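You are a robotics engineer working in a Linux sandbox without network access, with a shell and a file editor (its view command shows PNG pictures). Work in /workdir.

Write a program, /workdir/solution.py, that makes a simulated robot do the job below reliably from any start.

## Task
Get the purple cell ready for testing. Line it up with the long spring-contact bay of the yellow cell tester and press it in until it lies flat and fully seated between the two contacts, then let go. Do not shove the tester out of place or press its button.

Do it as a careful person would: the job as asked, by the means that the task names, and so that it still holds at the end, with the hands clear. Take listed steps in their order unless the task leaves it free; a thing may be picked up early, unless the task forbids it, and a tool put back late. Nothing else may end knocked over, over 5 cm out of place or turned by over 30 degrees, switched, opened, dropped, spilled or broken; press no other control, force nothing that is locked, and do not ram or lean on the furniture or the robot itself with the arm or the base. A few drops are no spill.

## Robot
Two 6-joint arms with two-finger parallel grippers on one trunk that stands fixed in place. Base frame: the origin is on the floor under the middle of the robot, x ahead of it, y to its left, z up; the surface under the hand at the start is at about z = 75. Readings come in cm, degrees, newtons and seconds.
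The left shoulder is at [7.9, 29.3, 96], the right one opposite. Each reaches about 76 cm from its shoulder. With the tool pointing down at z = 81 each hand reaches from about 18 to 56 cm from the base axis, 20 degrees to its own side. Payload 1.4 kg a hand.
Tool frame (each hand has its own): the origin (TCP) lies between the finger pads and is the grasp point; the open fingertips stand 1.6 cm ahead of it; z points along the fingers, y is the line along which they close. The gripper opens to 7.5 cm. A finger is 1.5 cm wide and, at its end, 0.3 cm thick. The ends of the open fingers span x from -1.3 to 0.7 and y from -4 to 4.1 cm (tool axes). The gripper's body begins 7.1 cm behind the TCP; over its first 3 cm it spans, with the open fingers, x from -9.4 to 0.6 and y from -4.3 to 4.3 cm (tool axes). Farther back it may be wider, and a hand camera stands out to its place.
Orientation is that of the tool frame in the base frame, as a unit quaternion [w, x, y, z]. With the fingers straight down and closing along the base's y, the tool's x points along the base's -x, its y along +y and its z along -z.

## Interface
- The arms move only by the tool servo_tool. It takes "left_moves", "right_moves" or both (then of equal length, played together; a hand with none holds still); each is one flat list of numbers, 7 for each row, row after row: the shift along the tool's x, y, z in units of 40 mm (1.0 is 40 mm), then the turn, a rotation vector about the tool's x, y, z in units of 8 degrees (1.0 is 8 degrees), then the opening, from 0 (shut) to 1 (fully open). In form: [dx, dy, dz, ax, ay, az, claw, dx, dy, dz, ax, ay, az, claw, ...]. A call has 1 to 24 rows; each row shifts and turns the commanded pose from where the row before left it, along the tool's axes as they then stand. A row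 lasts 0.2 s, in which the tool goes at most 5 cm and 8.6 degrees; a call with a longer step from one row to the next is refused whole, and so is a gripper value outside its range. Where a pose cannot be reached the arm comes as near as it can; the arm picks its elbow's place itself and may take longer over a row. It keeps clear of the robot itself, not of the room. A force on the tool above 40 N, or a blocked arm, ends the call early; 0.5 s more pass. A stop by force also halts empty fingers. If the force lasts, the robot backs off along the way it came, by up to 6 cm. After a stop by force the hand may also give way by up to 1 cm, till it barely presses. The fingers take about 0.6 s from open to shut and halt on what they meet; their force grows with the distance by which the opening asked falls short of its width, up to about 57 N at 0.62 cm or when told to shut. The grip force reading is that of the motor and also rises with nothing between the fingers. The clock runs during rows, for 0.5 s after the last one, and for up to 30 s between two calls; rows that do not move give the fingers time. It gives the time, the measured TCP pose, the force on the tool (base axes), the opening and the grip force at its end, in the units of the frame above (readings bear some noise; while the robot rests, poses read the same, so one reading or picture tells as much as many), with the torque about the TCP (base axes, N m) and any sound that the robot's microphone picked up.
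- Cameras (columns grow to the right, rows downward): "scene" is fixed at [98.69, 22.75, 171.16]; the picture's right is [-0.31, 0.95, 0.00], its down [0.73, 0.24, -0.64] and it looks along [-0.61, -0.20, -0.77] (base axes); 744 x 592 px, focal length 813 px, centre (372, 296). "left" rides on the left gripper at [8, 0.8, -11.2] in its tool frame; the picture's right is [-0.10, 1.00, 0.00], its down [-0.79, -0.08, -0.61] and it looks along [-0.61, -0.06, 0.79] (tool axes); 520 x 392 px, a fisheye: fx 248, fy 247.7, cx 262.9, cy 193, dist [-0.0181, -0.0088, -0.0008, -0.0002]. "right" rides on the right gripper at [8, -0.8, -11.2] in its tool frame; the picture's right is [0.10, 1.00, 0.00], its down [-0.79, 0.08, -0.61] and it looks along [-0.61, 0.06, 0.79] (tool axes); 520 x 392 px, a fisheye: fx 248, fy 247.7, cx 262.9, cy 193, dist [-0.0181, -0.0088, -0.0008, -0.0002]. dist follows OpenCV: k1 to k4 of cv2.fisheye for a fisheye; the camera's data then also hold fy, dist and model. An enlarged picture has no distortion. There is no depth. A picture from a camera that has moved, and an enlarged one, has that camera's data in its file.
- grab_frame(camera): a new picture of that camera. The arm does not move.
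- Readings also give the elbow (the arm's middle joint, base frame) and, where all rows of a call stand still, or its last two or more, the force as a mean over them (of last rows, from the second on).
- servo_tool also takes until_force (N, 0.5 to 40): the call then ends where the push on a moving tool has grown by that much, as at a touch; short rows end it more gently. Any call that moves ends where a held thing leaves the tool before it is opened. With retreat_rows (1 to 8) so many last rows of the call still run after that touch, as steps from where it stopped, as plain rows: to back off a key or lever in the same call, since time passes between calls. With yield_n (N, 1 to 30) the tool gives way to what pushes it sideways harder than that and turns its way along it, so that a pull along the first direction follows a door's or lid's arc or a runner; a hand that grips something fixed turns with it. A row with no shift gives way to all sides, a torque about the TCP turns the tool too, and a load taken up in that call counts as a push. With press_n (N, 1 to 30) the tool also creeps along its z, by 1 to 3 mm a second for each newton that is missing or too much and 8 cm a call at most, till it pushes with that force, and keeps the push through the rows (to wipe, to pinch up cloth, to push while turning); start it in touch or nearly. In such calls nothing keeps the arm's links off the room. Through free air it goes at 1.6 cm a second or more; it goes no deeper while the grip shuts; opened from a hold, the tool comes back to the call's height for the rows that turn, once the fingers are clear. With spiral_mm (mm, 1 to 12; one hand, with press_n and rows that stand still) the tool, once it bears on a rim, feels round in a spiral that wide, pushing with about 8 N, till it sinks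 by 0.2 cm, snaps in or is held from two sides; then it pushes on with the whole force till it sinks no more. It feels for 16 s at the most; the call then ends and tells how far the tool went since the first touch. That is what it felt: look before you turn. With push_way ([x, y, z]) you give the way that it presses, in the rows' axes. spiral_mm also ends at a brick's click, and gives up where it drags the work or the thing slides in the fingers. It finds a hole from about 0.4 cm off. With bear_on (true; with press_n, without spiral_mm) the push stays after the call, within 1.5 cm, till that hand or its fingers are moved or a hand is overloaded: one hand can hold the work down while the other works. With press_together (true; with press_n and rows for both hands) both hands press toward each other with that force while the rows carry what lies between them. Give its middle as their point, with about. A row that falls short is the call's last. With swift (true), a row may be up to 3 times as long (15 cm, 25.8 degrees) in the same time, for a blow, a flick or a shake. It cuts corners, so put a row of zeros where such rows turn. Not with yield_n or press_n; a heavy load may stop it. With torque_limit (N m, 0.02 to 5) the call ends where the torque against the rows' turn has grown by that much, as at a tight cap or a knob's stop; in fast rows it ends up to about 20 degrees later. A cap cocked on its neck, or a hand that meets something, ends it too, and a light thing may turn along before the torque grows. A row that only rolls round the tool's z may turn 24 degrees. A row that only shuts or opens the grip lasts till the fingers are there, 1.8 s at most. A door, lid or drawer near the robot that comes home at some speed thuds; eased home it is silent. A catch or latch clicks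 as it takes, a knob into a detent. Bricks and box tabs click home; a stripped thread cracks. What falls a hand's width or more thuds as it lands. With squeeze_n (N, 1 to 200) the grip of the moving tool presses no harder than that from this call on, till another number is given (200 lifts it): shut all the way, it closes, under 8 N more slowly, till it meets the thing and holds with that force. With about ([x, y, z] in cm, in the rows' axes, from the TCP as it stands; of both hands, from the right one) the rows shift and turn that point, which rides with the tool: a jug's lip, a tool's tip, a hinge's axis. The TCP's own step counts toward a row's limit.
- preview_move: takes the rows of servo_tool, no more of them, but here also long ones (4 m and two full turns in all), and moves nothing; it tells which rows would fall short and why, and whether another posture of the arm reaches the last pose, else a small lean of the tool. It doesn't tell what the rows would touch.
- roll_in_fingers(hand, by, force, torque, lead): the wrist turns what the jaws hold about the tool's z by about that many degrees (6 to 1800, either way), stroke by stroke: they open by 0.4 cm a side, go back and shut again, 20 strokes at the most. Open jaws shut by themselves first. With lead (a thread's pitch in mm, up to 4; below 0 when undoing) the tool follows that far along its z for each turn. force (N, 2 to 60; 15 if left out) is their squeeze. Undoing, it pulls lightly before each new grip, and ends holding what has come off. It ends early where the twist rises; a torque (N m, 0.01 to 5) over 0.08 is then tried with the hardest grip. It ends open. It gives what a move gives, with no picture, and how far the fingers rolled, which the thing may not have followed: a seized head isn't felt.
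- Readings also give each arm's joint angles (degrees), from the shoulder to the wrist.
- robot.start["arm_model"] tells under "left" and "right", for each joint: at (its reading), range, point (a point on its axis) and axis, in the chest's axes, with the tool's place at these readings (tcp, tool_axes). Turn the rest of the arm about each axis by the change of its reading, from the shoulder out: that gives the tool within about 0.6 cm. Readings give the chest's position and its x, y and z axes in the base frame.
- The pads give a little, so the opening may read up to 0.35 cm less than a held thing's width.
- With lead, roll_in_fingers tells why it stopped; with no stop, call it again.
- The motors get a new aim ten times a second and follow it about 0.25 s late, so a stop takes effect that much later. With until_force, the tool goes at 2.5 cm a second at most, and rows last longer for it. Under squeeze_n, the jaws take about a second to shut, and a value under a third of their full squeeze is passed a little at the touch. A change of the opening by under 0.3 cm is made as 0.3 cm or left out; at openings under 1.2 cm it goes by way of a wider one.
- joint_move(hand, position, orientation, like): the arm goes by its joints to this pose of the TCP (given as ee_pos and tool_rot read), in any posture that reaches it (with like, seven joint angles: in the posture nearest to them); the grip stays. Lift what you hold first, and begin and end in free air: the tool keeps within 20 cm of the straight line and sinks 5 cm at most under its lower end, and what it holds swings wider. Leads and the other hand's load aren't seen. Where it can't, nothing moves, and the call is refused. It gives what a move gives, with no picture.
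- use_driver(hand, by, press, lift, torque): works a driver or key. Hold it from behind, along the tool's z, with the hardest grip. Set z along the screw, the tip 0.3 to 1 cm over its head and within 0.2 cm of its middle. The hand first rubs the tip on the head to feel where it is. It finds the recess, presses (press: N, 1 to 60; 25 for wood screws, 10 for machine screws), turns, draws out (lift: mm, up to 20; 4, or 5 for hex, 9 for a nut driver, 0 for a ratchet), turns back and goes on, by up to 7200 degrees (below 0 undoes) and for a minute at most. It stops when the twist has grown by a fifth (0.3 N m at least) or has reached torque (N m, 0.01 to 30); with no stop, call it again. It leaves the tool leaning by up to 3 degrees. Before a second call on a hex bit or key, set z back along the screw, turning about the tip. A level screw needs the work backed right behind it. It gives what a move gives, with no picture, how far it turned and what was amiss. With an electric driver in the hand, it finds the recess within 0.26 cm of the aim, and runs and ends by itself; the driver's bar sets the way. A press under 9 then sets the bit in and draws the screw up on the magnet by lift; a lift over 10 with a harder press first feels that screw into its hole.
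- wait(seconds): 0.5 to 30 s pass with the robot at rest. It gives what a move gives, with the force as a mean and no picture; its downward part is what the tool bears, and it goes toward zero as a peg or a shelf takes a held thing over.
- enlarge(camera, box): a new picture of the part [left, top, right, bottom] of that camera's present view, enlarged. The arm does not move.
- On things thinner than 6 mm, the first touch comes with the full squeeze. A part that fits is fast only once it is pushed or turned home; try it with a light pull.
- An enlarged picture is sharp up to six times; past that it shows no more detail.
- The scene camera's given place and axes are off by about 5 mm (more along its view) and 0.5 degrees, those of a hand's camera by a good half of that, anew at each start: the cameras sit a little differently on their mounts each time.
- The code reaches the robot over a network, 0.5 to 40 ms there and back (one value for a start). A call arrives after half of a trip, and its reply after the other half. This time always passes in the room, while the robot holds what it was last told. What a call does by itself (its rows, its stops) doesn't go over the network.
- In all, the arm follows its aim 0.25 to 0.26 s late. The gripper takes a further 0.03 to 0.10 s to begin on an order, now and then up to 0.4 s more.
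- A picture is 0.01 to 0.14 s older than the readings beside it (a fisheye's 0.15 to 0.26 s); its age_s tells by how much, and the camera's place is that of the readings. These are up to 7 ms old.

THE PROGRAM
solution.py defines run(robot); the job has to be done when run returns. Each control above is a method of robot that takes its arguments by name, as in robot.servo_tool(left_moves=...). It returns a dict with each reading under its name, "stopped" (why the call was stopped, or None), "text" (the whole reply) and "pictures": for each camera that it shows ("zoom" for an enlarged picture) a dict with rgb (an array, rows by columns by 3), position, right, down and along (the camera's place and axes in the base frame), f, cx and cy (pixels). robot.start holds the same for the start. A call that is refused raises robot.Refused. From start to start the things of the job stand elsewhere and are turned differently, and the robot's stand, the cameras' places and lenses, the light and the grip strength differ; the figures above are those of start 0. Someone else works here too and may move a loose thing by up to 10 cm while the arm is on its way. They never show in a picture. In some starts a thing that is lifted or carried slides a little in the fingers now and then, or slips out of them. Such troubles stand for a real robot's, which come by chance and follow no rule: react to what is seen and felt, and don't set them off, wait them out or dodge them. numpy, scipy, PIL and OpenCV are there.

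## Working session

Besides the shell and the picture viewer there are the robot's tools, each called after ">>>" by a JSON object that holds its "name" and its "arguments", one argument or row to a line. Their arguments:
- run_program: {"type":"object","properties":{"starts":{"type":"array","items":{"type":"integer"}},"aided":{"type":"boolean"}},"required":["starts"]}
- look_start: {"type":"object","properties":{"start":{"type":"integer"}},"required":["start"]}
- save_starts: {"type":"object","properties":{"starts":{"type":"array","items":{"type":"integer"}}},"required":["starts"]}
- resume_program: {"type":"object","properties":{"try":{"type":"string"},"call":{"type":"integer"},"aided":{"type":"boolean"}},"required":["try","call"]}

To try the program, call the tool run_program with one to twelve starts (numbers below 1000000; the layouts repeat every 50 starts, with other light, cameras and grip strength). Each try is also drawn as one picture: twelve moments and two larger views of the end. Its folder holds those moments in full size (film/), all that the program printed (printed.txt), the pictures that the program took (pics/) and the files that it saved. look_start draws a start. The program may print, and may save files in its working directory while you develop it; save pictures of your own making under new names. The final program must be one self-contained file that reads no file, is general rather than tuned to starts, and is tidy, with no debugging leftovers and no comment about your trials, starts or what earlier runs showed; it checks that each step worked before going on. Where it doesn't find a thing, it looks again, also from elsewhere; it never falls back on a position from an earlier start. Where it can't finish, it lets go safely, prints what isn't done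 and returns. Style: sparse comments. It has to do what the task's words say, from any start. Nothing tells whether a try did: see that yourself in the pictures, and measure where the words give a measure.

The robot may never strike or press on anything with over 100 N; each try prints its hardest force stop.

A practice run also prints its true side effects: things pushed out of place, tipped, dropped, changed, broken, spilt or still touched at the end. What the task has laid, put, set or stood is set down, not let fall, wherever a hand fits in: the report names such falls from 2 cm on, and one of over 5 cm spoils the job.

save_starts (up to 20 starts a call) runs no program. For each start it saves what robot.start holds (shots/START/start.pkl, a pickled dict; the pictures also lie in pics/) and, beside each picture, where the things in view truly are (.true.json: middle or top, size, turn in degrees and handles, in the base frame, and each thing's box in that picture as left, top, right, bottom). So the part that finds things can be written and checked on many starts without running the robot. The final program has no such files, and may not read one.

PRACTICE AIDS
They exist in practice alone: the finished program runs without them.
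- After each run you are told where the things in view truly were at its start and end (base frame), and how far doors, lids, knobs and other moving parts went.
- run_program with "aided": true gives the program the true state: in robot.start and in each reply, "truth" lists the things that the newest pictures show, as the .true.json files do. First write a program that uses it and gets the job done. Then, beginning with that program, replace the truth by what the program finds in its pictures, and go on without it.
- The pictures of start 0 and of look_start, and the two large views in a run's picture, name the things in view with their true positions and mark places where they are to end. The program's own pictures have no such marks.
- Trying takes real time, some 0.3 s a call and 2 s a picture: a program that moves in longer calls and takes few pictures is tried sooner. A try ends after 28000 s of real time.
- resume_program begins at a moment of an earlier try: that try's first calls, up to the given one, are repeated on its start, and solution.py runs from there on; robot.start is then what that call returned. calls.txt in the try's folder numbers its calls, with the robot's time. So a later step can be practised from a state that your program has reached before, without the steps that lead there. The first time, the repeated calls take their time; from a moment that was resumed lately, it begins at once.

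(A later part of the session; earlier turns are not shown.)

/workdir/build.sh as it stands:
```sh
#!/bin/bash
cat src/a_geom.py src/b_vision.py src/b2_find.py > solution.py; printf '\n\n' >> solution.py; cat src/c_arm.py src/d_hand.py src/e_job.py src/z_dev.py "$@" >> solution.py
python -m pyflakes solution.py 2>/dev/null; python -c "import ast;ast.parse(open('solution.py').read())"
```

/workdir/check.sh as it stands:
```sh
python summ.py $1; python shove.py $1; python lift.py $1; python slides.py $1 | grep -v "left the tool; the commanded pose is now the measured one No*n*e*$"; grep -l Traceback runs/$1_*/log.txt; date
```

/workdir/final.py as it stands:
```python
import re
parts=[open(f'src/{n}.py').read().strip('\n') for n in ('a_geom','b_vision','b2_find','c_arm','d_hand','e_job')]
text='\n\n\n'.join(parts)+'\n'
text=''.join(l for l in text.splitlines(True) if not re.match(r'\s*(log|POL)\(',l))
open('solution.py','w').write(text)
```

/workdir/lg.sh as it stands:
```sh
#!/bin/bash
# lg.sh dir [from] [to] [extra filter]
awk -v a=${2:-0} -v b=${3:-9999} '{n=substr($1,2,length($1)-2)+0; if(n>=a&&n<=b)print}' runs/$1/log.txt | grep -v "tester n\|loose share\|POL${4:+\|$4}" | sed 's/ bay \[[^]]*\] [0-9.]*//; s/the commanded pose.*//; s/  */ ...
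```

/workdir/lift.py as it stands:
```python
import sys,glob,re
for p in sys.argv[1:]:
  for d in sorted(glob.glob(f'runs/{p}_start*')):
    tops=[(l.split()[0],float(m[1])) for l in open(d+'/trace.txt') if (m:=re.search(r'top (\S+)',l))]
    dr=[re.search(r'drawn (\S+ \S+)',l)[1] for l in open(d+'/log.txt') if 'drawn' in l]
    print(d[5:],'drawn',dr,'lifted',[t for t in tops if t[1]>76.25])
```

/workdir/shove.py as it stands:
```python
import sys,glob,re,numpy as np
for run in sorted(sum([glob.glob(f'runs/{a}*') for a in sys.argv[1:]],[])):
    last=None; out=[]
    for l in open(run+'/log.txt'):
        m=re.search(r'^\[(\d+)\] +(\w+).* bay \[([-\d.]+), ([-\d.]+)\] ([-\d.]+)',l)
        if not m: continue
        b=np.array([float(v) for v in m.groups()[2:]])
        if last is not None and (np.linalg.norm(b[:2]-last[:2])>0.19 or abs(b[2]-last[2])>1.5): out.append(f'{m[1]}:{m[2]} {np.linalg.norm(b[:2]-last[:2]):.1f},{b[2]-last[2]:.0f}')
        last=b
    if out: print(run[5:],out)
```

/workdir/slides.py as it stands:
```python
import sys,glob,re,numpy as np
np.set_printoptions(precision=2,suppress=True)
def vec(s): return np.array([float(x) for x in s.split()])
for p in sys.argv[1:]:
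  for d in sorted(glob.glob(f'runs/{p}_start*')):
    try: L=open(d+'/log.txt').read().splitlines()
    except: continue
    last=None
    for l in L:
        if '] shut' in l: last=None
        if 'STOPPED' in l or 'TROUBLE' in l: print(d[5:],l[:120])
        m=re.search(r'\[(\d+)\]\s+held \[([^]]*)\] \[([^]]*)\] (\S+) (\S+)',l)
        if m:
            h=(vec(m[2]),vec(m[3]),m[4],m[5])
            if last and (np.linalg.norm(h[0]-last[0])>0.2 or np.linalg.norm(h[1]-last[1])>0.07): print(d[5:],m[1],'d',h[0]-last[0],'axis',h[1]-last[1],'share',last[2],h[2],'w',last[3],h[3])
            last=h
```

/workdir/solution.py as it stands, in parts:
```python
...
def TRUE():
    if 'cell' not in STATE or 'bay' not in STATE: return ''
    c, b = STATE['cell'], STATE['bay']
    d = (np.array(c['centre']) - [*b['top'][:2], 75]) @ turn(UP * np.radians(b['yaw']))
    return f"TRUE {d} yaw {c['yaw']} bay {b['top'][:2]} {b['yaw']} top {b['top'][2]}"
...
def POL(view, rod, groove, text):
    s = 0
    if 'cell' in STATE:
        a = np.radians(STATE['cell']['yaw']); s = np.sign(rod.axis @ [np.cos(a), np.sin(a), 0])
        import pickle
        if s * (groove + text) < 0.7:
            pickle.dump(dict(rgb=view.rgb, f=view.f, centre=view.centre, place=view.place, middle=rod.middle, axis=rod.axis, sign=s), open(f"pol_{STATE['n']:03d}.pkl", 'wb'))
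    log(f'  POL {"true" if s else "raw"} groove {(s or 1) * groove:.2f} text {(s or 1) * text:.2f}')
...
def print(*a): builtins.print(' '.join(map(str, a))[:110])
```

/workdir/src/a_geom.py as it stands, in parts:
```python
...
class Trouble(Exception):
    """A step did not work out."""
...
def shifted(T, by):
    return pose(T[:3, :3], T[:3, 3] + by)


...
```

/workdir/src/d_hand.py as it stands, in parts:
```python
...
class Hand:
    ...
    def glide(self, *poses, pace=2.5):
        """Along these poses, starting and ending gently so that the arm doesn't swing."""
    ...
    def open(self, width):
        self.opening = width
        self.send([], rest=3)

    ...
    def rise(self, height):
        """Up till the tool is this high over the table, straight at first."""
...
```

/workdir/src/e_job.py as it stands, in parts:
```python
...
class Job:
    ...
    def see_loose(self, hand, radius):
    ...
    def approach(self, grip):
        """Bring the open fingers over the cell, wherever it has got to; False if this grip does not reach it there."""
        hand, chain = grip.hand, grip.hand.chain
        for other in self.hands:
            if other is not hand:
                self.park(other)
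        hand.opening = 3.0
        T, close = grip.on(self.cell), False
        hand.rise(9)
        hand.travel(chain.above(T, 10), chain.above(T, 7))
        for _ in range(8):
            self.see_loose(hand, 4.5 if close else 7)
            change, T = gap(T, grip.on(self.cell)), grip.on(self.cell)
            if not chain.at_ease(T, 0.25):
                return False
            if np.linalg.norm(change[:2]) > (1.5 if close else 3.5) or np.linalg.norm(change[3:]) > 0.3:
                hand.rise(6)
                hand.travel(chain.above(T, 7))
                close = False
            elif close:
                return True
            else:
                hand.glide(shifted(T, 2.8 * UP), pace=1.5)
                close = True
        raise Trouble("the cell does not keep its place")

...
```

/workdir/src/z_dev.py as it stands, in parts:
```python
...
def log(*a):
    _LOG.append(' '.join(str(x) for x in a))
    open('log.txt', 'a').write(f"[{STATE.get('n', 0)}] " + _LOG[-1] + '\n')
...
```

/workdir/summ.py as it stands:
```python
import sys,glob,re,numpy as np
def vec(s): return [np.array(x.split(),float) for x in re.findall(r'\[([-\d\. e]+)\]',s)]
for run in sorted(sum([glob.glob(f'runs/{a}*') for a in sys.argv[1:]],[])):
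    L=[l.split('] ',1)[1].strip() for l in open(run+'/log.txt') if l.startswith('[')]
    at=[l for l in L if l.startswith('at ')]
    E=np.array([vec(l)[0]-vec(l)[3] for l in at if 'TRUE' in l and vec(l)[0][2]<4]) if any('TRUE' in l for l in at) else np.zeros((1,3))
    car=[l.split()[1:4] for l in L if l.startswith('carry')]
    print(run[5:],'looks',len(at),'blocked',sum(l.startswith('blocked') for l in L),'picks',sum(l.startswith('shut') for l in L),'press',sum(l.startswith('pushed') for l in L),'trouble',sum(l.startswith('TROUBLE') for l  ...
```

```bash
cd /workdir && sed -n '/^\[5[0-9]\]/,/^\[8[0-9]\]/p' runs/045_start227/log.txt | cut -c1-170 | head -50; ./lg.sh 045_start227 112 135; ./lg.sh 045_start171 100 135 | grep -v held | cut -c1-170; awk '{print $1, $(NF-4), $(NF-3), $(NF-2)}' runs/045_start171/trace.txt | uniq -f1
```

```text
[50]   down [0.08 0.08 0.29] [-0.07  0.47  0.08 -0.43 -0.08 -0.18] 0.8
[51]   down [0.07 0.08 0.27] [-0.14  1.05  0.42 -1.1  -0.31 -0.36] 3.1
[52]   down [0.07 0.07 0.22] [-0.27  1.54  0.61 -1.59 -0.56 -0.5 ] 6.1
[60]   tester n 683
[60] tester [56.    0.12 75.  ] [0.7  0.71 0.  ]
[61]   loose share 1.0
[61]   POL true groove 1.29 text 1.27
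[61] cell [ 33.48 -10.33  75.98] [ 0.68  0.73 -0.  ] 6.7
[61] plan left 1 0 -6 None
[66]   loose share 0.45
[68]   loose share 0.44
[68] TROUBLE the cell is not where it was TRUE [-23.26   8.84   0.7 ] yaw 46.0 bay [55.9, 0.6] 45.0 top 76.2
[71]   tester n 683
[71] tester [56.    0.13 75.  ] [0.7  0.71 0.  ]
[72]   loose share 1.0
[72]   POL true groove 1.18 text 1.26
[72] cell [ 33.41 -10.35  75.9 ] [ 0.68  0.73 -0.  ] 7.1
[72] plan left 1 0 -6 None
[74]   loose share 0.48
[74]   POL true groove 0.65 text 0.69
[74] cell [ 31.95 -13.07  77.44] [0.67 0.74 0.01] 6.3
[76]   loose share 1.0
[76]   POL true groove 1.62 text 1.22
[76] cell [ 31.65 -13.24  77.  ] [ 0.68  0.73 -0.08] 7.3
[80]   loose share 0.99
[113] held [-0.32 0.04 0.89] [ 0.99 0.01 -0.11] 0.64 1.28
[113] at [0.02 0.05 2.55] [-0. -0.04 -0.25] lead [-0.04 0.49 0.18 -0.56 0.04 0.05] 0.74 TRUE [0.07 0.07 2.5 ] yaw 45.0 top 76.2 sink
[118] drawn 1.94 0.77 [-0.07 0.25 0.88] TRUE [0.07 0.07 2.5 ] yaw 45.0 top 76.2
[122] free [-0.1 0.01 2.41] [ 1. 0.01 -0.02] 0.91
[122] cell [56.08 -1.7 79.71] [ 0.7 0.72 -0.04] 7.4
[122] on tester [-0.09 0.01 2.42] [ 1. 0.01 -0.02] 0.97 TRUE [0.07 0.07 2.5 ] yaw 45.0 top 76.2
[126] astride [-0.05 -0.01 0.37] 0.8 TRUE [0.07 0.07 2.5 ] yaw 45.0 top 76.2
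[127] touch [-0.03 -0.15 -0.16] [ 0.09 0.93 0.36 -0.25 -0.1 0.01] 3.3 TRUE [0. 0. 2.4] yaw 46.0 top 76.2
[128] pushed [-0.29 0.49 -1.59] [ 0.21 2.8 5.53 1.82 -2.36 0.68] 12.36 0.82 TRUE [0. 0. 1.9] yaw 45.0 top 76.2
[133] free [0.04 0.01 2.03] [1. 0.01 0.02] 0.68
[133] cell [56.23 -1.66 79.32] [ 0.69 0.72 -0.03] 7.1
[133] on tester [-0.01 -0. 1.92] [ 1. 0.01 -0. ] 0.82 TRUE [0. 0. 1.9] yaw 45.0 top 76.2
[100] at [ 0.24 -0.04 3.21] [-0. -0.89 -0.07] lead [-0.05 0.07 -0.31 0.23 -0.42 -0.37] -0.43 TRUE [0. 0. 3.4] yaw 43.0 top 76.2 shift
[102] at [0.14 0. 3.31] [ 0. -1.23 0.14] lead [ 0.03 -0.05 -0.04 -0.15 -0.3 -0.35] -0.87 TRUE [-0.07 0.07 3.5 ] yaw 43.0 top 76.2 shift
[104] at [0.14 0.01 2.83] [ 0. -1.23 0.08] lead [ 0.05 0.76 -0.15 -0.12 -0.15 -0.24] 0.92 TRUE [-0.07 0.07 3. ] yaw 43.0 top 76.2 sink
[106] at [ 0.13 -0.02 2.58] [-0. -1.6 0.15] lead [ 0.03 0.82 -0.22 -0.02 -0.07 -0.09] 1.57 TRUE [0. 0. 2.7] yaw 43.0 top 76.2 sink
[108] at [ 0.18 -0.1 2.39] [-0. -1.23 0.19] lead [ 0.04 0.91 -0.12 0.11 -0.02 -0. ] 1.54 TRUE [-0.07 -0.07 2.6 ] yaw 43.0 top 76.2 sink
[110] at [ 0.17 -0.07 2.24] [ 0. -1.14 0.1 ] lead [ 0.04 0.96 0.03 0.05 -0.02 -0.08] 2.29 TRUE [0. 0. 2.4] yaw 43.0 top 76.2 sink
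[115] drawn 1.9 0.65 [-0.22 0. 0.76] TRUE [0. 0. 2.4] yaw 43.0 top 76.2
[119] free [-0.01 -0.04 2.35] [ 1. -0. -0.04] 0.87
[119] cell [55.01 7.54 77.54] [ 0.73 0.68 -0.06] 5.5
[119] on tester [-0.06 -0.02 2.42] [ 1. -0. -0.04] 0.93 TRUE [0. 0. 2.4] yaw 43.0 top 76.2
[123] astride [-0.03 0.13 0.52] 0.87 TRUE [0. 0. 2.4] yaw 43.0 top 76.2
[124] touch [-0.03 0.13 -0.31] [ 0.04 0.71 0.16 -0.44 0.24 -0.18] 1.5 TRUE [0. 0. 2.4] yaw 43.0 top 76.2
[125] pushed [-0.06 0.08 -1.14] [ 0.14 3.44 3.59 0.16 3.31 -0.78] 11.83 0.89 TRUE [ 0. -0.14 1.9 ] yaw 44.0 top 76.2
[130] free [ 0.25 -0.09 1.8 ] [ 0.99 -0.03 -0.12] 0.83
[130] cell [55.03 7.29 77.1 ] [ 0.72 0.69 -0.02] 5.7
[130] on tester [-0.05 -0.06 1.9 ] [ 1. 0.02 -0. ] 0.95 TRUE [ 0. -0.14 1.9 ] yaw 44.0 top 76.2
[4] [55.9, 7.7] 45.0
[48] [55.8, 7.6] 44.0
[78] [55.9, 7.6] 44.0
[82] [55.8, 7.6] 43.0
[107] [55.8, 7.6] 44.0
[112] [55.8, 7.7] 43.0
[114] [55.7, 7.7] 43.0
```

```bash
cd /workdir && ls runs/045_start227/pics | grep png | tr '\n' ' '; grep -c enlarge <(sed -n '1,66p' runs/045_start227/calls.txt); cat mont.py | head -20
```

```text
000_left.png 000_right.png 000_scene.png 001_zoom.png 002_zoom.png 003_zoom.png 004_zoom.png 008_zoom.png 010_zoom.png 011_zoom.png 012_zoom.png 020_zoom.png 021_zoom.png 027_zoom.png 029_zoom.png 032_zoom.png 035_zoom.png 047_zoom.png 051_zoom.png 054_zoom.png 071_zoom.png 072_zoom.png 073_zoom.png 080_zoom.png 081_zoom.png 082_zoom.png 084_zoom.png 085_zoom.png 086_zoom.png 089_zoom.png 091_zoom.png 096_zoom.png 107_zoom.png 112_zoom.png 116_zoom.png 118_zoom.png 121_zoom.png 123_zoom.png 125_zoom.png 127_zoom.png 129_zoom.png 132_zoom.png 134_zoom.png 137_zoom.png 139_zoom.png 144_zoom.png 157_zoom.png 21
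import sys,cv2,numpy as np
out,cols,size=sys.argv[1],int(sys.argv[2]),int(sys.argv[3]); fs=sys.argv[4:]
T=[]
for f in fs:
    im=cv2.imread(f); s=size/max(im.shape[:2]); im=cv2.resize(im,None,fx=s,fy=s,interpolation=cv2.INTER_AREA if s<1 else cv2.INTER_CUBIC)
    t=np.zeros((size,size,3),np.uint8); t[:min(size,im.shape[0]),:min(size,im.shape[1])]=im[:size,:size]
    cv2.putText(t,'/'.join(f.split('/')[-3:]).replace('pics/','')[-34:-4],(3,14),0,0.45,(0,255,0),1); T.append(t)
while len(T)%cols: T.append(np.zeros_like(T[0]))
cv2.imwrite(out,np.vstack([np.hstack(T[i:i+cols]) for i in range(0,len(T),cols)]))
```

```bash
cd /workdir && P=runs/045_start227/pics; python mont.py /tmp/m.png 3 420 $P/073_zoom.png $P/080_zoom.png $P/081_zoom.png $P/082_zoom.png $P/086_zoom.png $P/089_zoom.png
```

```text
(no output)
```

View /tmp/m.png

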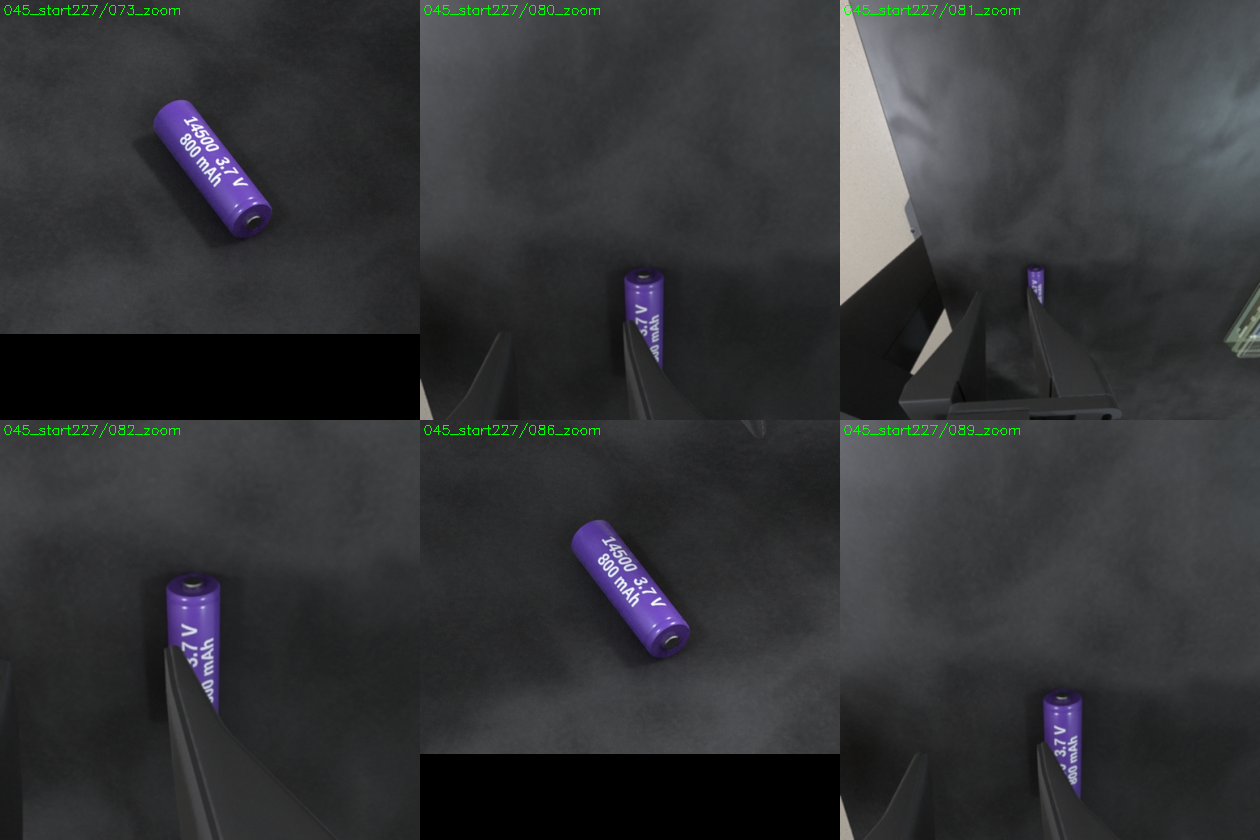

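```bash
cd /workdir && python - <<'E'
p='src/e_job.py'; s=open(p).read()
old='''            self.see_loose(hand, 4.5 if close else 7)
            change, T'''
new='''            try:
                self.see_loose(hand, 4.5 if close else 7)
            except Trouble:  # a finger may hide it
                hand.rise(7)
                hand.glide(shifted(hand.aim, -4 * T[:3, 0] * [1, 1, 0]))
                self.see_loose(hand, 8)
                close = False
            change, T'''
assert old in s
s=s.replace(old,new); open(p,'w').write(s)
E
cat > /tmp/hide.py <<'E'

_sl = Job.see_loose
_cnt = [0]
def _see(self, hand, radius):
    _cnt[0] += 1
    if _cnt[0] in (1, 3):
        log('forced miss'); raise Trouble('forced')
    return _sl(self, hand, radius)
Job.see_loose = _see
E
./build.sh /tmp/hide.py
```

```text
(no output)
```

>>> {"name": "run_program", "arguments": {
  "starts": [227,217,204,208],
  "aided": true
}}

```text
start 227: the program ran to its end; ended at 170 s after 150 calls; force stops 0; side effects: none; picture: runs/046_start227/film.png
truly, at the start (base frame, cm): lithium cell middle [41.6, -14.8, 75.7], turned 146.0 degrees; tester bay top [55.9, 0.6, 76.2], turned 45.0 degrees; right pad reverse key middle [45.5, -29.2, 77.5], slid to -0.0 (shut 0.0, open 0.2); lithium cell middle [46.5, -25.7, 75.9], turned -129.0 degrees; left pad reverse key middle [49.7, -24.1, 77.5], slid to -0.0 (shut 0.0, open 0.2); remote control lid middle [48.1, -26.9, 77.0], turned to -0.0 degrees (shut 0.0, open 125.0); right pad inner key middle [47.3, -29.2, 77.5], slid to -0.0 (shut 0.0, open 0.2); right pad outer key middle [45.7, -31.1, 77.5], slid to -0.0 (shut 0.0, open 0.2); left pad inner key middle [49.7, -26.0, 77.5], slid to -0.0 (shut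 0.0, open 0.2); left pad outer key middle [51.6, -23.9, 77.5], slid to -0.0 (shut 0.0, open 0.2); right pad forward key middle [47.6, -31.0, 77.5], slid to -0.0 (shut 0.0, open 0.2); remote control middle [48.2, -27.1, 76.0], turned -129.0 degrees; left pad forward key middle [51.7, -25.8, 77.5], slid to -0.0 (shut 0.0, open 0.2); near small motor flag middle [46.6, -34.9, 75.8], turned to -0.0 degrees (shut 0.0, open 360.0); near small motor middle [47.0, -35.2, 75.8], turned 53.0 degrees; near gear motor middle [46.0, -37.0, 75.5], turned 71.0 degrees
truly, at the end (base frame, cm): lithium cell middle [55.9, 0.6, 76.9], turned 46.0 degrees; tester bay top [55.9, 0.6, 76.2], turned 45.0 degrees; test button middle [55.6, 3.8, 76.5], slid to -0.0 (shut 0.0, open 0.2); cell tester middle [54.1, 2.5, 76.2], turned 45.0 degrees; craft stick offcut middle [69.1, 1.9, 75.1], turned -35.0 degrees; craft stick middle [65.4, -11.0, 75.1], turned -132.0 degrees; craft stick middle [67.8, -9.5, 75.1], turned -125.0 degrees; lithium cell middle [29.0, -45.3, 76.1], turned -134.0 degrees; cell tray middle [30.8, -47.0, 75.7], turned -135.0 degrees; spare motor middle [19.4, -49.2, 75.8], turned -75.0 degrees; left pad outer key middle [51.6, -23.9, 77.5], slid to -0.0 (shut 0.0, open 0.2); left pad reverse key middle [49.7, -24.1, 77.5], slid to -0.0 (shut 0.0, open 0.2); cardboard plate middle [80.6, 2.8, 75.1], turned -131.0 degrees; right pad outer key middle [45.7, -31.1, 77.5], slid to -0.0 (shut 0.0, open 0.2); left pad forward key middle [51.7, -25.8, 77.5], slid to -0.0 (shut 0.0, open 0.2); right pad reverse key middle [45.5, -29.2, 77.5], slid to -0.0 (shut 0.0, open 0.2)
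truly, parts that move: right pad reverse key slides from 0 (shut) to 2 (open) mm: -0 at the start, -0 to -0 on the way, -0 at the end; left pad reverse key slides from 0 (shut) to 2 (open) mm: -0 at the start, -0 to -0 on the way, -0 at the end; remote control lid turns from 0 (shut) to 125 (open) degrees: -0 at the start, -0 to -0 on the way, -0 at the end; right pad inner key slides from 0 (shut) to 2 (open) mm: -0 at the start, -0 to -0 on the way, -0 at the end; right pad outer key slides from 0 (shut) to 2 (open) mm: -0 at the start, -0 to -0 on the way, -0 at the end; left pad inner key slides from 0 (shut) to 2 (open) mm: -0 at the start, -0 to -0 on the way, -0 at the end; left pad outer key slides from 0 (shut) to 2 (open) mm: -0 at the start, -0 to -0 on the way, -0 at the end; right pad forward key slides from 0 (shut) to 2 (open) mm: -0 at the start, -0 to -0 on the way, -0 at the end
The cell is seated in the tester.
TRUE [0.  0.  1.9] yaw 46.0 bay [55.9, 0.6] 45.0 top 76.2

start 217: the program ran to its end; ended at 193 s after 180 calls; force stops 0; side effects: none; picture: runs/046_start217/film.png
truly, at the start (base frame, cm): lithium cell middle [48.6, -9.1, 75.7], turned 96.0 degrees; tester bay top [59.5, 4.2, 76.2], turned 45.0 degrees; spare motor middle [22.9, -45.6, 75.8], turned -75.0 degrees; solder coil middle [24.7, -51.6, 75.4], turned -135.0 degrees; lithium cell middle [32.6, -41.8, 76.1], turned -134.0 degrees; spare motor middle [16.2, -53.0, 75.8], turned -155.0 degrees; brass tip cleaner middle [32.5, -55.9, 76.1], turned -135.0 degrees; cell tray middle [34.3, -43.5, 75.7], turned -135.0 degrees; soldering iron middle [30.6, -65.6, 78.9], turned -127.0 degrees; soldering iron stand middle [30.1, -65.3, 77.4], turned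 -127.0 degrees; wire snippet middle [10.7, -56.6, 75.1], turned -165.0 degrees; soldering iron cord middle [29.1, -72.7, 75.7]; cell tester middle [57.6, 6.0, 76.2], turned 45.0 degrees; test button middle [59.1, 7.4, 76.5], slid to -0.0 (shut 0.0, open 0.2); pliers middle [5.1, -66.2, 75.6], turned -123.0 degrees; near gear motor middle [49.6, -33.5, 75.5], turned 71.0 degrees
truly, at the end (base frame, cm): lithium cell middle [59.5, 4.1, 76.9], turned 45.0 degrees; tester bay top [59.5, 4.1, 76.2], turned 45.0 degrees; test button middle [59.2, 7.3, 76.5], slid to -0.0 (shut 0.0, open 0.2); cell tester middle [57.7, 6.0, 76.2], turned 45.0 degrees; craft stick offcut middle [72.6, 5.4, 75.1], turned -35.0 degrees; craft stick middle [68.9, -7.4, 75.1], turned -132.0 degrees; craft stick middle [71.3, -6.0, 75.1], turned -125.0 degrees; craft stick middle [74.7, -1.7, 75.1], turned -127.0 degrees; craft stick middle [73.8, -4.6, 75.1], turned -132.0 degrees; lithium cell middle [32.6, -41.8, 76.1], turned -134.0 degrees; spare motor middle [22.9, -45.6, 75.8], turned -75.0 degrees; cell tray middle [34.3, -43.5, 75.7], turned -135.0 degrees; left pad outer key middle [55.2, -20.4, 77.5], slid to -0.0 (shut 0.0, open 0.2); solder coil middle [24.7, -51.6, 75.4], turned -135.0 degrees; left pad reverse key middle [53.2, -20.6, 77.5], slid to -0.0 (shut 0.0, open 0.2); left pad forward key middle [55.2, -22.3, 77.5], slid to -0.0 (shut 0.0, open 0.2)
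truly, parts that move: test button slides from 0 (shut) to 2 (open) mm: -0 at the start, -0 to -0 on the way, -0 at the end; right pad outer key slides from 0 (shut) to 2 (open) mm: -0 at the start, -0 to -0 on the way, -0 at the end; right pad reverse key slides from 0 (shut) to 2 (open) mm: -0 at the start, -0 to -0 on the way, -0 at the end; right pad forward key slides from 0 (shut) to 2 (open) mm: -0 at the start, -0 to -0 on the way, -0 at the end; right pad inner key slides from 0 (shut) to 2 (open) mm: -0 at the start, -0 to -0 on the way, -0 at the end; remote control lid turns from 0 (shut) to 125 (open) degrees: -0 at the start, -0 to -0 on the way, -0 at the end; left pad inner key slides from 0 (shut) to 2 (open) mm: -0 at the start, -0 to -0 on the way, -0 at the end; left pad reverse key slides from 0 (shut) to 2 (open) mm: -0 at the start, -0 to -0 on the way, -0 at the end
The cell is seated in the tester.
TRUE [0.  0.  1.9] yaw 45.0 bay [59.5, 4.1] 45.0 top 76.2

start 204: the program ran to its end; ended at 91 s after 77 calls; force stops 0; side effects: none; picture: runs/046_start204/film.png
truly, at the start (base frame, cm): lithium cell middle [40.8, -5.6, 75.7], turned -57.0 degrees; tester bay top [52.4, 4.2, 76.2], turned 45.0 degrees; right pad reverse key middle [41.9, -25.7, 77.5], slid to -0.0 (shut 0.0, open 0.2); left pad reverse key middle [46.1, -20.5, 77.5], slid to -0.0 (shut 0.0, open 0.2); lithium cell middle [43.0, -22.1, 75.9], turned -129.0 degrees; remote control lid middle [44.6, -23.4, 77.0], turned to -0.0 degrees (shut 0.0, open 125.0); right pad inner key middle [43.8, -25.7, 77.5], slid to -0.0 (shut 0.0, open 0.2); left pad inner key middle [46.2, -22.4, 77.5], slid to -0.0 (shut 0.0, open 0.2); right pad outer key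 middle [42.1, -27.5, 77.5], slid to -0.0 (shut 0.0, open 0.2); left pad outer key middle [48.1, -20.4, 77.5], slid to -0.0 (shut 0.0, open 0.2); right pad forward key middle [44.0, -27.5, 77.5], slid to -0.0 (shut 0.0, open 0.2); remote control middle [44.6, -23.5, 76.0], turned -129.0 degrees; left pad forward key middle [48.2, -22.3, 77.5], slid to -0.0 (shut 0.0, open 0.2); near small motor flag middle [43.0, -31.3, 75.8], turned to -0.0 degrees (shut 0.0, open 360.0); near small motor middle [43.4, -31.6, 75.8], turned 53.0 degrees; near gear motor flag middle [40.4, -32.7, 75.5], turned to 0.0 degrees (shut 0.0, open 360.0)
truly, at the end (base frame, cm): lithium cell middle [52.4, 4.2, 76.9], turned 45.0 degrees; tester bay top [52.4, 4.2, 76.2], turned 45.0 degrees; test button middle [52.1, 7.3, 76.5], slid to -0.0 (shut 0.0, open 0.2); cell tester middle [50.6, 6.0, 76.2], turned 45.0 degrees; craft stick middle [61.9, -7.4, 75.1], turned -132.0 degrees; lithium cell middle [25.5, -41.8, 76.1], turned -134.0 degrees; craft stick middle [67.6, -1.7, 75.1], turned -127.0 degrees; cell tray middle [27.2, -43.5, 75.7], turned -135.0 degrees; spare motor middle [15.9, -45.6, 75.8], turned -75.0 degrees; near gear motor flag middle [40.4, -32.7, 75.5], turned to 0.0 degrees (shut 0.0, open 360.0); right pad outer key middle [42.1, -27.5, 77.5], slid to -0.0 (shut 0.0, open 0.2); right pad reverse key middle [41.9, -25.7, 77.5], slid to -0.0 (shut 0.0, open 0.2); near gear motor middle [42.5, -33.5, 75.5], turned 71.0 degrees; left pad outer key middle [48.1, -20.4, 77.5], slid to -0.0 (shut 0.0, open 0.2); left pad reverse key middle [46.1, -20.5, 77.5], slid to -0.0 (shut 0.0, open 0.2); near small motor flag middle [43.0, -31.3, 75.8], turned to -0.0 degrees (shut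 0.0, open 360.0)
truly, parts that move: right pad reverse key slides from 0 (shut) to 2 (open) mm: -0 at the start, -0 to -0 on the way, -0 at the end; left pad reverse key slides from 0 (shut) to 2 (open) mm: -0 at the start, -0 to -0 on the way, -0 at the end; remote control lid turns from 0 (shut) to 125 (open) degrees: -0 at the start, -0 to -0 on the way, -0 at the end; right pad inner key slides from 0 (shut) to 2 (open) mm: -0 at the start, -0 to -0 on the way, -0 at the end; left pad inner key slides from 0 (shut) to 2 (open) mm: -0 at the start, -0 to -0 on the way, -0 at the end; right pad outer key slides from 0 (shut) to 2 (open) mm: -0 at the start, -0 to -0 on the way, -0 at the end; left pad outer key slides from 0 (shut) to 2 (open) mm: -0 at the start, -0 to -0 on the way, -0 at the end; right pad forward key slides from 0 (shut) to 2 (open) mm: -0 at the start, -0 to -0 on the way, -0 at the end
The cell is seated in the tester.
TRUE [0.  0.  1.9] yaw 45.0 bay [52.4, 4.2] 45.0 top 76.2

start 208: the program ran to its end; ended at 112 s after 103 calls; force stops 0; side effects: none; picture: runs/046_start208/film.png
truly, at the start (base frame, cm): lithium cell middle [41.7, -9.3, 75.7], turned 62.0 degrees; tester bay top [55.9, 0.6, 76.2], turned 45.0 degrees; right pad reverse key middle [45.5, -29.2, 77.5], slid to -0.0 (shut 0.0, open 0.2); lithium cell middle [46.5, -25.7, 75.9], turned -129.0 degrees; left pad reverse key middle [49.7, -24.1, 77.5], slid to -0.0 (shut 0.0, open 0.2); remote control lid middle [48.1, -26.9, 77.0], turned to -0.0 degrees (shut 0.0, open 125.0); right pad inner key middle [47.3, -29.2, 77.5], slid to -0.0 (shut 0.0, open 0.2); right pad outer key middle [45.7, -31.1, 77.5], slid to -0.0 (shut 0.0, open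 0.2); left pad inner key middle [49.7, -25.9, 77.5], slid to -0.0 (shut 0.0, open 0.2); left pad outer key middle [51.6, -23.9, 77.5], slid to -0.0 (shut 0.0, open 0.2); remote control middle [48.2, -27.1, 76.0], turned -129.0 degrees; right pad forward key middle [47.6, -31.0, 77.5], slid to -0.0 (shut 0.0, open 0.2); left pad forward key middle [51.7, -25.8, 77.5], slid to -0.0 (shut 0.0, open 0.2); near gear motor flag middle [43.9, -36.2, 75.5], turned to 0.0 degrees (shut 0.0, open 360.0); near small motor flag middle [46.6, -34.9, 75.8], turned to -0.0 degrees (shut 0.0, open 360.0); near small motor middle [47.0, -35.2, 75.8], turned 53.0 degrees
truly, at the end (base frame, cm): lithium cell middle [55.9, 0.6, 76.9], turned 46.0 degrees; tester bay top [56.0, 0.6, 76.2], turned 45.0 degrees; test button middle [55.6, 3.8, 76.5], slid to -0.0 (shut 0.0, open 0.2); cell tester middle [54.1, 2.5, 76.2], turned 45.0 degrees; craft stick middle [65.4, -10.9, 75.1], turned -132.0 degrees; craft stick middle [67.8, -9.5, 75.1], turned -125.0 degrees; craft stick middle [71.1, -5.2, 75.1], turned -127.0 degrees; craft stick middle [70.2, -8.1, 75.1], turned -132.0 degrees; lithium cell middle [29.0, -45.3, 76.1], turned -134.0 degrees; cell tray middle [30.8, -47.0, 75.7], turned -135.0 degrees; spare motor middle [19.4, -49.2, 75.8], turned -75.0 degrees; left pad outer key middle [51.6, -23.9, 77.5], slid to -0.0 (shut 0.0, open 0.2); left pad reverse key middle [49.7, -24.1, 77.5], slid to -0.0 (shut 0.0, open 0.2); right pad outer key middle [45.7, -31.1, 77.5], slid to -0.0 (shut 0.0, open 0.2); right pad reverse key middle [45.5, -29.2, 77.5], slid to -0.0 (shut 0.0, open 0.2); near gear motor flag middle [43.9, -36.2, 75.5], turned to 0.0 degrees (shut 0.0, open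 360.0)
truly, parts that move: right pad reverse key slides from 0 (shut) to 2 (open) mm: -0 at the start, -0 to -0 on the way, -0 at the end; left pad reverse key slides from 0 (shut) to 2 (open) mm: -0 at the start, -0 to -0 on the way, -0 at the end; remote control lid turns from 0 (shut) to 125 (open) degrees: -0 at the start, -0 to -0 on the way, -0 at the end; right pad inner key slides from 0 (shut) to 2 (open) mm: -0 at the start, -0 to -0 on the way, -0 at the end; right pad outer key slides from 0 (shut) to 2 (open) mm: -0 at the start, -0 to -0 on the way, -0 at the end; left pad inner key slides from 0 (shut) to 2 (open) mm: -0 at the start, -0 to -0 on the way, -0 at the end; left pad outer key slides from 0 (shut) to 2 (open) mm: -0 at the start, -0 to -0 on the way, -0 at the end; right pad forward key slides from 0 (shut) to 2 (open) mm: -0 at the start, -0 to -0 on the way, -0 at the end
The cell is seated in the tester.
TRUE [-0.07  0.07  1.9 ] yaw 46.0 bay [56.0, 0.6] 45.0 top 76.2
```

```bash
cd /workdir && ./check.sh 046; for s in 227 217 204 208; do echo == $s; grep -A4 "forced miss" runs/046_start$s/log.txt | grep -v POL | cut -c1-90; grep pushed runs/046_start$s/log.txt | cut -c1-130; done; ./lg.sh 046_start227 40 100 | grep "cell\|plan" | cut -c1-100;  ./lg.sh 046_start217 | grep " at \|blocked" | cut -c1-40,100-170 | head -60
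```

```text
046_start204 looks 10 blocked 0 picks 1 press 1 trouble 0 err [0.02 0.02 0.04] grip [-1, 8, -12] minshare 0.59
046_start208 looks 22 blocked 1 picks 1 press 1 trouble 0 err [0.01 0.01 0.05] grip [1, -20, -6] minshare 0.5
046_start217 looks 42 blocked 3 picks 2 press 1 trouble 0 err [0.07 0.02 0.  ] grip [1, -24, -5] minshare 0.45
046_start227 looks 23 blocked 1 picks 2 press 1 trouble 0 err [-0.08 -0.01 -0.1 ] grip [1, -20, -6] minshare 0.55
046_start204 drawn ['1.88 0.9'] lifted []
046_start208 drawn ['2.19 0.66'] lifted []
046_start217 drawn ['2.3 0.92'] lifted []
046_start227 drawn ['1.8 0.51'] lifted []
046_start217 32 d [0.07 0.02 0.19] axis [ 0.   -0.    0.03] share 0.66 0.66 w 1.31 1.3
046_start217 72 d [0.02 0.04 0.44] axis [0.01 0.   0.04] share 0.53 0.6 w 1.31 1.28
046_start217 84 d [ 0.03 -0.03  0.25] axis [0.   0.   0.02] share 0.46 0.53 w 1.28 1.28
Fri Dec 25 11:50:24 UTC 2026
== 227
[6] forced miss
[8]   loose share 0.96
[8] cell [ 41.49 -14.81  75.8 ] [-0.82  0.57 -0.03] 3.7
[9] forced miss
[12]   loose share 0.95
[12] cell [ 41.45 -14.81  75.8 ] [-0.82  0.57 -0.02] 5.0
[14]   loose share 1.0
[144] pushed [-0.31  0.75 -1.51] [ 0.25  3.38  3.91  2.54 -2.04  0.63] 11.71 0.67 TRUE [0.  0.  1.9] yaw 46.0 bay [55.9, 0.6] 45.0
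== 217
[7] forced miss
[9]   loose share 0.93
[9] cell [48.88 -9.61 75.45] [-0.13  0.99 -0.06] 3.8
[10] forced miss
[13]   loose share 0.92
[13] cell [48.91 -9.53 75.56] [-0.13  0.99 -0.09] 4.7
[15]   loose share 0.99
[174] pushed [-0.26  0.23 -1.09] [ 0.29  3.34  5.53  1.62 -2.12  0.74] 13.92 0.74 TRUE [0.  0.  1.9] yaw 45.0 bay [59.5, 4.1] 45.0
== 204
[6] forced miss
[8]   loose share 1.0
[8] cell [40.7  -6.65 75.36] [ 0.55 -0.83  0.08] 1.4
[9] forced miss
[12]   loose share 0.91
[12] cell [40.64 -6.59 75.6 ] [ 0.55 -0.84  0.03] 1.9
[14]   loose share 1.0
[71] pushed [ 0.09  0.24 -1.11] [ 0.04  3.41  4.02 -0.01  2.86 -0.45] 12.32 0.75 TRUE [0.  0.  1.9] yaw 45.0 bay [52.4, 4.2] 45.0 
== 208
[6] forced miss
[8]   loose share 0.95
[8] cell [ 41.16 -10.81  76.16] [0.48 0.87 0.01] 1.9
[9] forced miss
[12]   loose share 0.89
[12] cell [ 41.31 -10.99  76.01] [0.49 0.87 0.02] 1.5
[14]   loose share 0.98
[97] pushed [-0.31  0.31 -0.81] [ 0.04  3.43  5.03  1.86 -1.98  0.37] 12.66 0.66 TRUE [0.  0.  1.9] yaw 46.0 bay [55.9, 0.6] 45.0 
[49] cell [36.07 -8.28 76.01] [-0.69 -0.73 -0. ] 8.3
[49] plan left 1 0 -6 None
[53] cell [ 34.97 -11.12 77.59] [-0.68 -0.73 0.07] 8.2
[55] cell [ 34.66 -11.25 77.1 ] [-0.68 -0.73 0.06] 8.8
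[59] cell [ 34.78 -10.82 76.99] [-0.67 -0.74 0.06] 9.2
[74] at [0.43 1.3 5.32] [-0. 0.38 -4.07].34 5.3 ] yaw 49.0 top 76.2 None
[76] at [ 0.13 -0.02 5.39] [-0. -0.37 -0 0. 5.4] yaw 45.0 top 76.2 near
[78] at [ 0.21 -0.01 4.6 ] [-0. 0.12 0.0-0. 4.6 ] yaw 45.0 top 76.2 near
[80] at [0.13 0.24 3.5 ] [ 0. 0.28 -0.09.21 3.5 ] yaw 45.0 top 76.2 near
[82] at [0.16 0.1 3.66] [-0. 0.4 -0.23] 0.07 3.6 ] yaw 45.0 top 76.2 shift
[84] at [-0.09 -0.12 3.54] [-0. -1.03 0.-0.14 -0.14 3.6 ] yaw 45.0 top 76.2 shift
[86] at [-0.05 -0.11 3.59] [ 0. -0.63 -0.14 -0.14 3.6 ] yaw 45.0 top 76.2 shift
[88] at [-0.06 -0.15 3.23] [ 0. -0.81 0. -0.14 3.3 ] yaw 45.0 top 76.2 sink
[90] at [ 0.07 -0.09 3.22] [-0. -0.56 -0.07 -0.07 3.2 ] yaw 45.0 top 76.2 shift
[92] at [ 0.08 -0.09 3.23] [-0. -0.52 -0.07 -0.07 3.2 ] yaw 45.0 top 76.2 shift
[94] at [ 0.07 -0.07 3.22] [ 0. -0.39 0.0. 3.2] yaw 45.0 top 76.2 shift
[96] at [-0.06 0.15 3.11] [ 0. -0.71 0.0.14 0.14 3.1 ] yaw 45.0 top 76.2 shift
[98] at [-0.07 0.12 3.14] [ 0. -0.78 0.04 0.14 3.1 ] yaw 45.0 top 76.2 shift
[100] at [-0.06 0.12 3.15] [-0. -0.67 0..14 0.14 3.1 ] yaw 45.0 top 76.2 shift
[102] at [-0.05 -0.01 2.88] [ 0. -1.53 04 0. 2.9 ] yaw 45.0 top 76.2 sink
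[104] at [-0.05 -0.03 2.87] [-0. -1.68 014 0. 2.9 ] yaw 45.0 top 76.2 sink
[106] at [ 0.03 -0.03 2.91] [ 0. -2.11 0 -0.07 2.9 ] yaw 44.0 top 76.2 sink
[106] blocked [ 0.03 -0.03 2.91] -0.0368
[109] at [-0.08 -0. 3. ] [-0. -3.31 1.254 0. 3.1 ] yaw 44.0 top 76.2 raise
[111] at [-0.02 0.05 3.82] [ 0. -2.09 0.07 0.07 3.8 ] yaw 44.0 top 76.2 raise
[113] at [-0.04 0.13 3.6 ] [ 0. -2.93 0.0.14 0.14 3.6 ] yaw 45.0 top 76.2 shift
[115] at [0.3 0.26 3.7 ] [ 0. 0.53 -0.390.21 3.7 ] yaw 45.0 top 76.2 near
[117] at [0.06 0.1 3.76] [ 0. -0.32 0.0207 0.07 3.7 ] yaw 45.0 top 76.2 shift
[119] at [ 0.07 -0. 3.83] [ 0. -0.5 0.150. 3.8] yaw 45.0 top 76.2 shift
[121] at [ 0.14 -0.18 3.32] [ 0. -0.16 0.07 -0.21 3.3 ] yaw 45.0 top 76.2 sink
[123] at [ 0.11 -0.19 3.05] [ 0. -0.38 0-0.21 3.1 ] yaw 45.0 top 76.2 sink
[125] at [ 0.11 -0.18 3.05] [ 0. -0.25 07 -0.21 3.1 ] yaw 45.0 top 76.2 sink
[127] at [ 0.12 -0.19 3.04] [-0. -0.26 00.21 3.1 ] yaw 45.0 top 76.2 sink
[127] blocked [ 0.12 -0.19 3.04] -0.0045
[130] at [ 0.07 -0.01 3.2 ] [ 0. -0.29 0.07 -0.07 3.3 ] yaw 45.0 top 76.2 raise
[132] at [-0.05 0.09 3.17] [ 0. -0.48 0..07 0.07 3.2 ] yaw 45.0 top 76.2 shift
[134] at [-0.07 0.11 3.14] [-0. -0.87 0.14 0.14 3.2 ] yaw 45.0 top 76.2 shift
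[136] at [-0. -0.01 3. ] [-0. -0.18 -0.1-0.07 2.9 ] yaw 45.0 top 76.2 sink
[138] at [-0.04 -0.1 3. ] [-0. -0.49 0.04 -0.14 3. ] yaw 45.0 top 76.2 shift
[140] at [-0.03 -0.09 3. ] [-0. -0.44 0..14 -0.14 3. ] yaw 45.0 top 76.2 shift
[142] at [-0.06 -0.08 2.93] [-0. -1.16 04 -0.14 2.9 ] yaw 45.0 top 76.2 sink
[144] at [-0.07 -0.08 2.92] [ 0. -1.2 0.-0.14 2.9 ] yaw 45.0 top 76.2 sink
[144] blocked [-0.07 -0.08 2.92] -0.0210
[147] at [-0.1 0.03 3.04] [-0. -1.28 0.314 0. 3. ] yaw 45.0 top 76.2 raise
[149] at [-0.09 0.04 3.63] [ 0. -0.77 0.0.14 0. 3.6 ] yaw 45.0 top 76.2 raise
[151] at [-0.03 0.13 3.58] [-0. -0.87 0.4 0.14 3.6 ] yaw 45.0 top 76.2 shift
[153] at [ 0.04 -0.01 3.64] [-0. -1.04 -[0. 0. 3.7] yaw 45.0 top 76.2 shift
[155] at [0.06 0.01 3.44] [ 0. -0.81 -0. 3.4] yaw 45.0 top 76.2 sink
[157] at [0.04 0.08 2.69] [-0. -1.32 -0.07 0.07 2.7 ] yaw 45.0 top 76.2 sink
[159] at [0.02 0.05 2.47] [ 0. -1.28 -0.7 0.07 2.5 ] yaw 45.0 top 76.2 sink
```

```bash
cd /workdir && python final.py && python - <<'E'
import ast,re,collections
src=open('solution.py').read()
print(len(src.splitlines()),'lines; long:',[(i+1,len(l)) for i,l in enumerate(src.splitlines()) if len(l)>120])
print('triple blanks', [src[:m.start()].count('\n') for m in re.finditer(r'\n\n\n\n',src)])
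print('dev words', re.findall(r'\b(?:log|POL|TRUE|truth|pickle|open)\(', src).count('log('), [l.strip() for l in src.splitlines() if re.search(r'(?<![.\w])(log|POL|TRUE|open)\(|truth|pickle|trial[s ]|earlier run', l)])
t=ast.parse(src)
# unused locals
for f in ast.walk(t):
    if isinstance(f,ast.FunctionDef):
        st={n.id for n in ast.walk(f) if isinstance(n,ast.Name) and isinstance(n.ctx,ast.Store)}|{a.arg for a in f.args.args}
        ld={n.id for n in ast.walk(f) if isinstance(n,ast.Name) and isinstance(n.ctx,ast.Load)}
        u=st-ld-{'_','self'}
        if u: print('unused in',f.name,u)
names=collections.Counter(re.findall(r'[A-Za-z_]\w*',src))
for n in ast.walk(t):
    if isinstance(n,(ast.FunctionDef,ast.ClassDef)) and names[n.name]<2: print('unused def',n.name)
    if isinstance(n,ast.Name) and n.id.isupper() and len(n.id)>1 and names[n.id]<2: print('unused const',n.id)
    if isinstance(n,ast.Attribute) and isinstance(n.ctx,ast.Store) and names[n.attr]<2: print('unused attr',n.attr)
import builtins
g={}; exec(compile(src,'s','exec'),g)
for f in ast.walk(t):
    if isinstance(f,ast.FunctionDef):
        loc={n.id for n in ast.walk(f) if isinstance(n,ast.Name) and isinstance(n.ctx,ast.Store)}|{a.arg for x in ast.walk(f) if isinstance(x,(ast.FunctionDef,ast.Lambda)) for a in x.args.args+[y for y in (x.args.vararg,x.args.kwarg) if y]+x.args.kwonlyargs}|{x.name for x in ast.walk(f) if isinstance(x,(ast.FunctionDef,ast.ExceptHandler))}
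        und={n.id for n in ast.walk(f) if isinstance(n,ast.Name) and isinstance(n.ctx,ast.Load)}-loc-set(g)-set(dir(builtins))
        if und: print('free in',f.name,und)
E
grep -n "^# ---" solution.py; grep -n "#" solution.py | grep -v "# ---"
```

```text
1351 lines; long: []
triple blanks []
dev words 3 ['trial = T @ pose(turn(x[3:]), x[:3])', 'trial = rod.changed(x)', 'trial = rod.changed(x)', 'def open(self, width):']
free in box {'lines'}
free in prior {'frame', 'doubts', 'first'}
free in misses {'points', 'T', 'normals', 'found', 'guess', 'scale', 'tilt_doubt', 'view'}
free in misses {'rod', 'whole', 'prior', 'extent', 'scale', 'directions', 'view', 'per_cm'}
free in misses {'rod', 'prior', 'faces', 'good', 'normals', 'found', 'scale', 'view'}
free in height {'hand', 'point', 'self'}
27:# ---------------------------------------------------------------- geometry
80:# ---------------------------------------------------------------- pictures
177:# ---------------------------------------------------------------- the tester
286:# ---------------------------------------------------------------- the cell
499:# ---------------------------------------------------------------- the arms
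780:# ---------------------------------------------------------------- planning
820:# ---------------------------------------------------------------- the job
17:ON_EDGE = (2.98, 3.14)  # heights of the cell's axis where an end rests on a contact or on a post
19:PITCHES = (-6, 0, -12, 6, 12)  # a hand that leans toward its camera sees the held cell best
510:        self.limits[2, 0] = np.radians(38)  # a straighter elbow follows its aim poorly
1013:            share += 0.15 * (share > 0 and self.sunk(hand))  # a post then hides one end
1058:            except Trouble:  # a finger may hide it
1254:        if hand.width > 1.05:  # the fingers have slid down round the cell
```

```bash
cd /workdir && sed -i 's/\btrial\b/candidate/g' src/b_vision.py && python final.py && awk 'length>120{print FILENAME": "FNR}' solution.py; grep -n "truth\|pickle\|import " solution.py; grep -n "print(" solution.py; md5sum solution.py
```

```text
6:import cv2
7:import numpy as np
8:from scipy.ndimage import gaussian_filter1d
9:from scipy.optimize import least_squares
10:from scipy.spatial.transform import Rotation
1342:                    print("The cell is seated in the tester.")
1347:        print(f"Not done: the cell is not seated, because {problem}.")
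68db9154ad59e6bad259874ba5bdf3ac  solution.py
```

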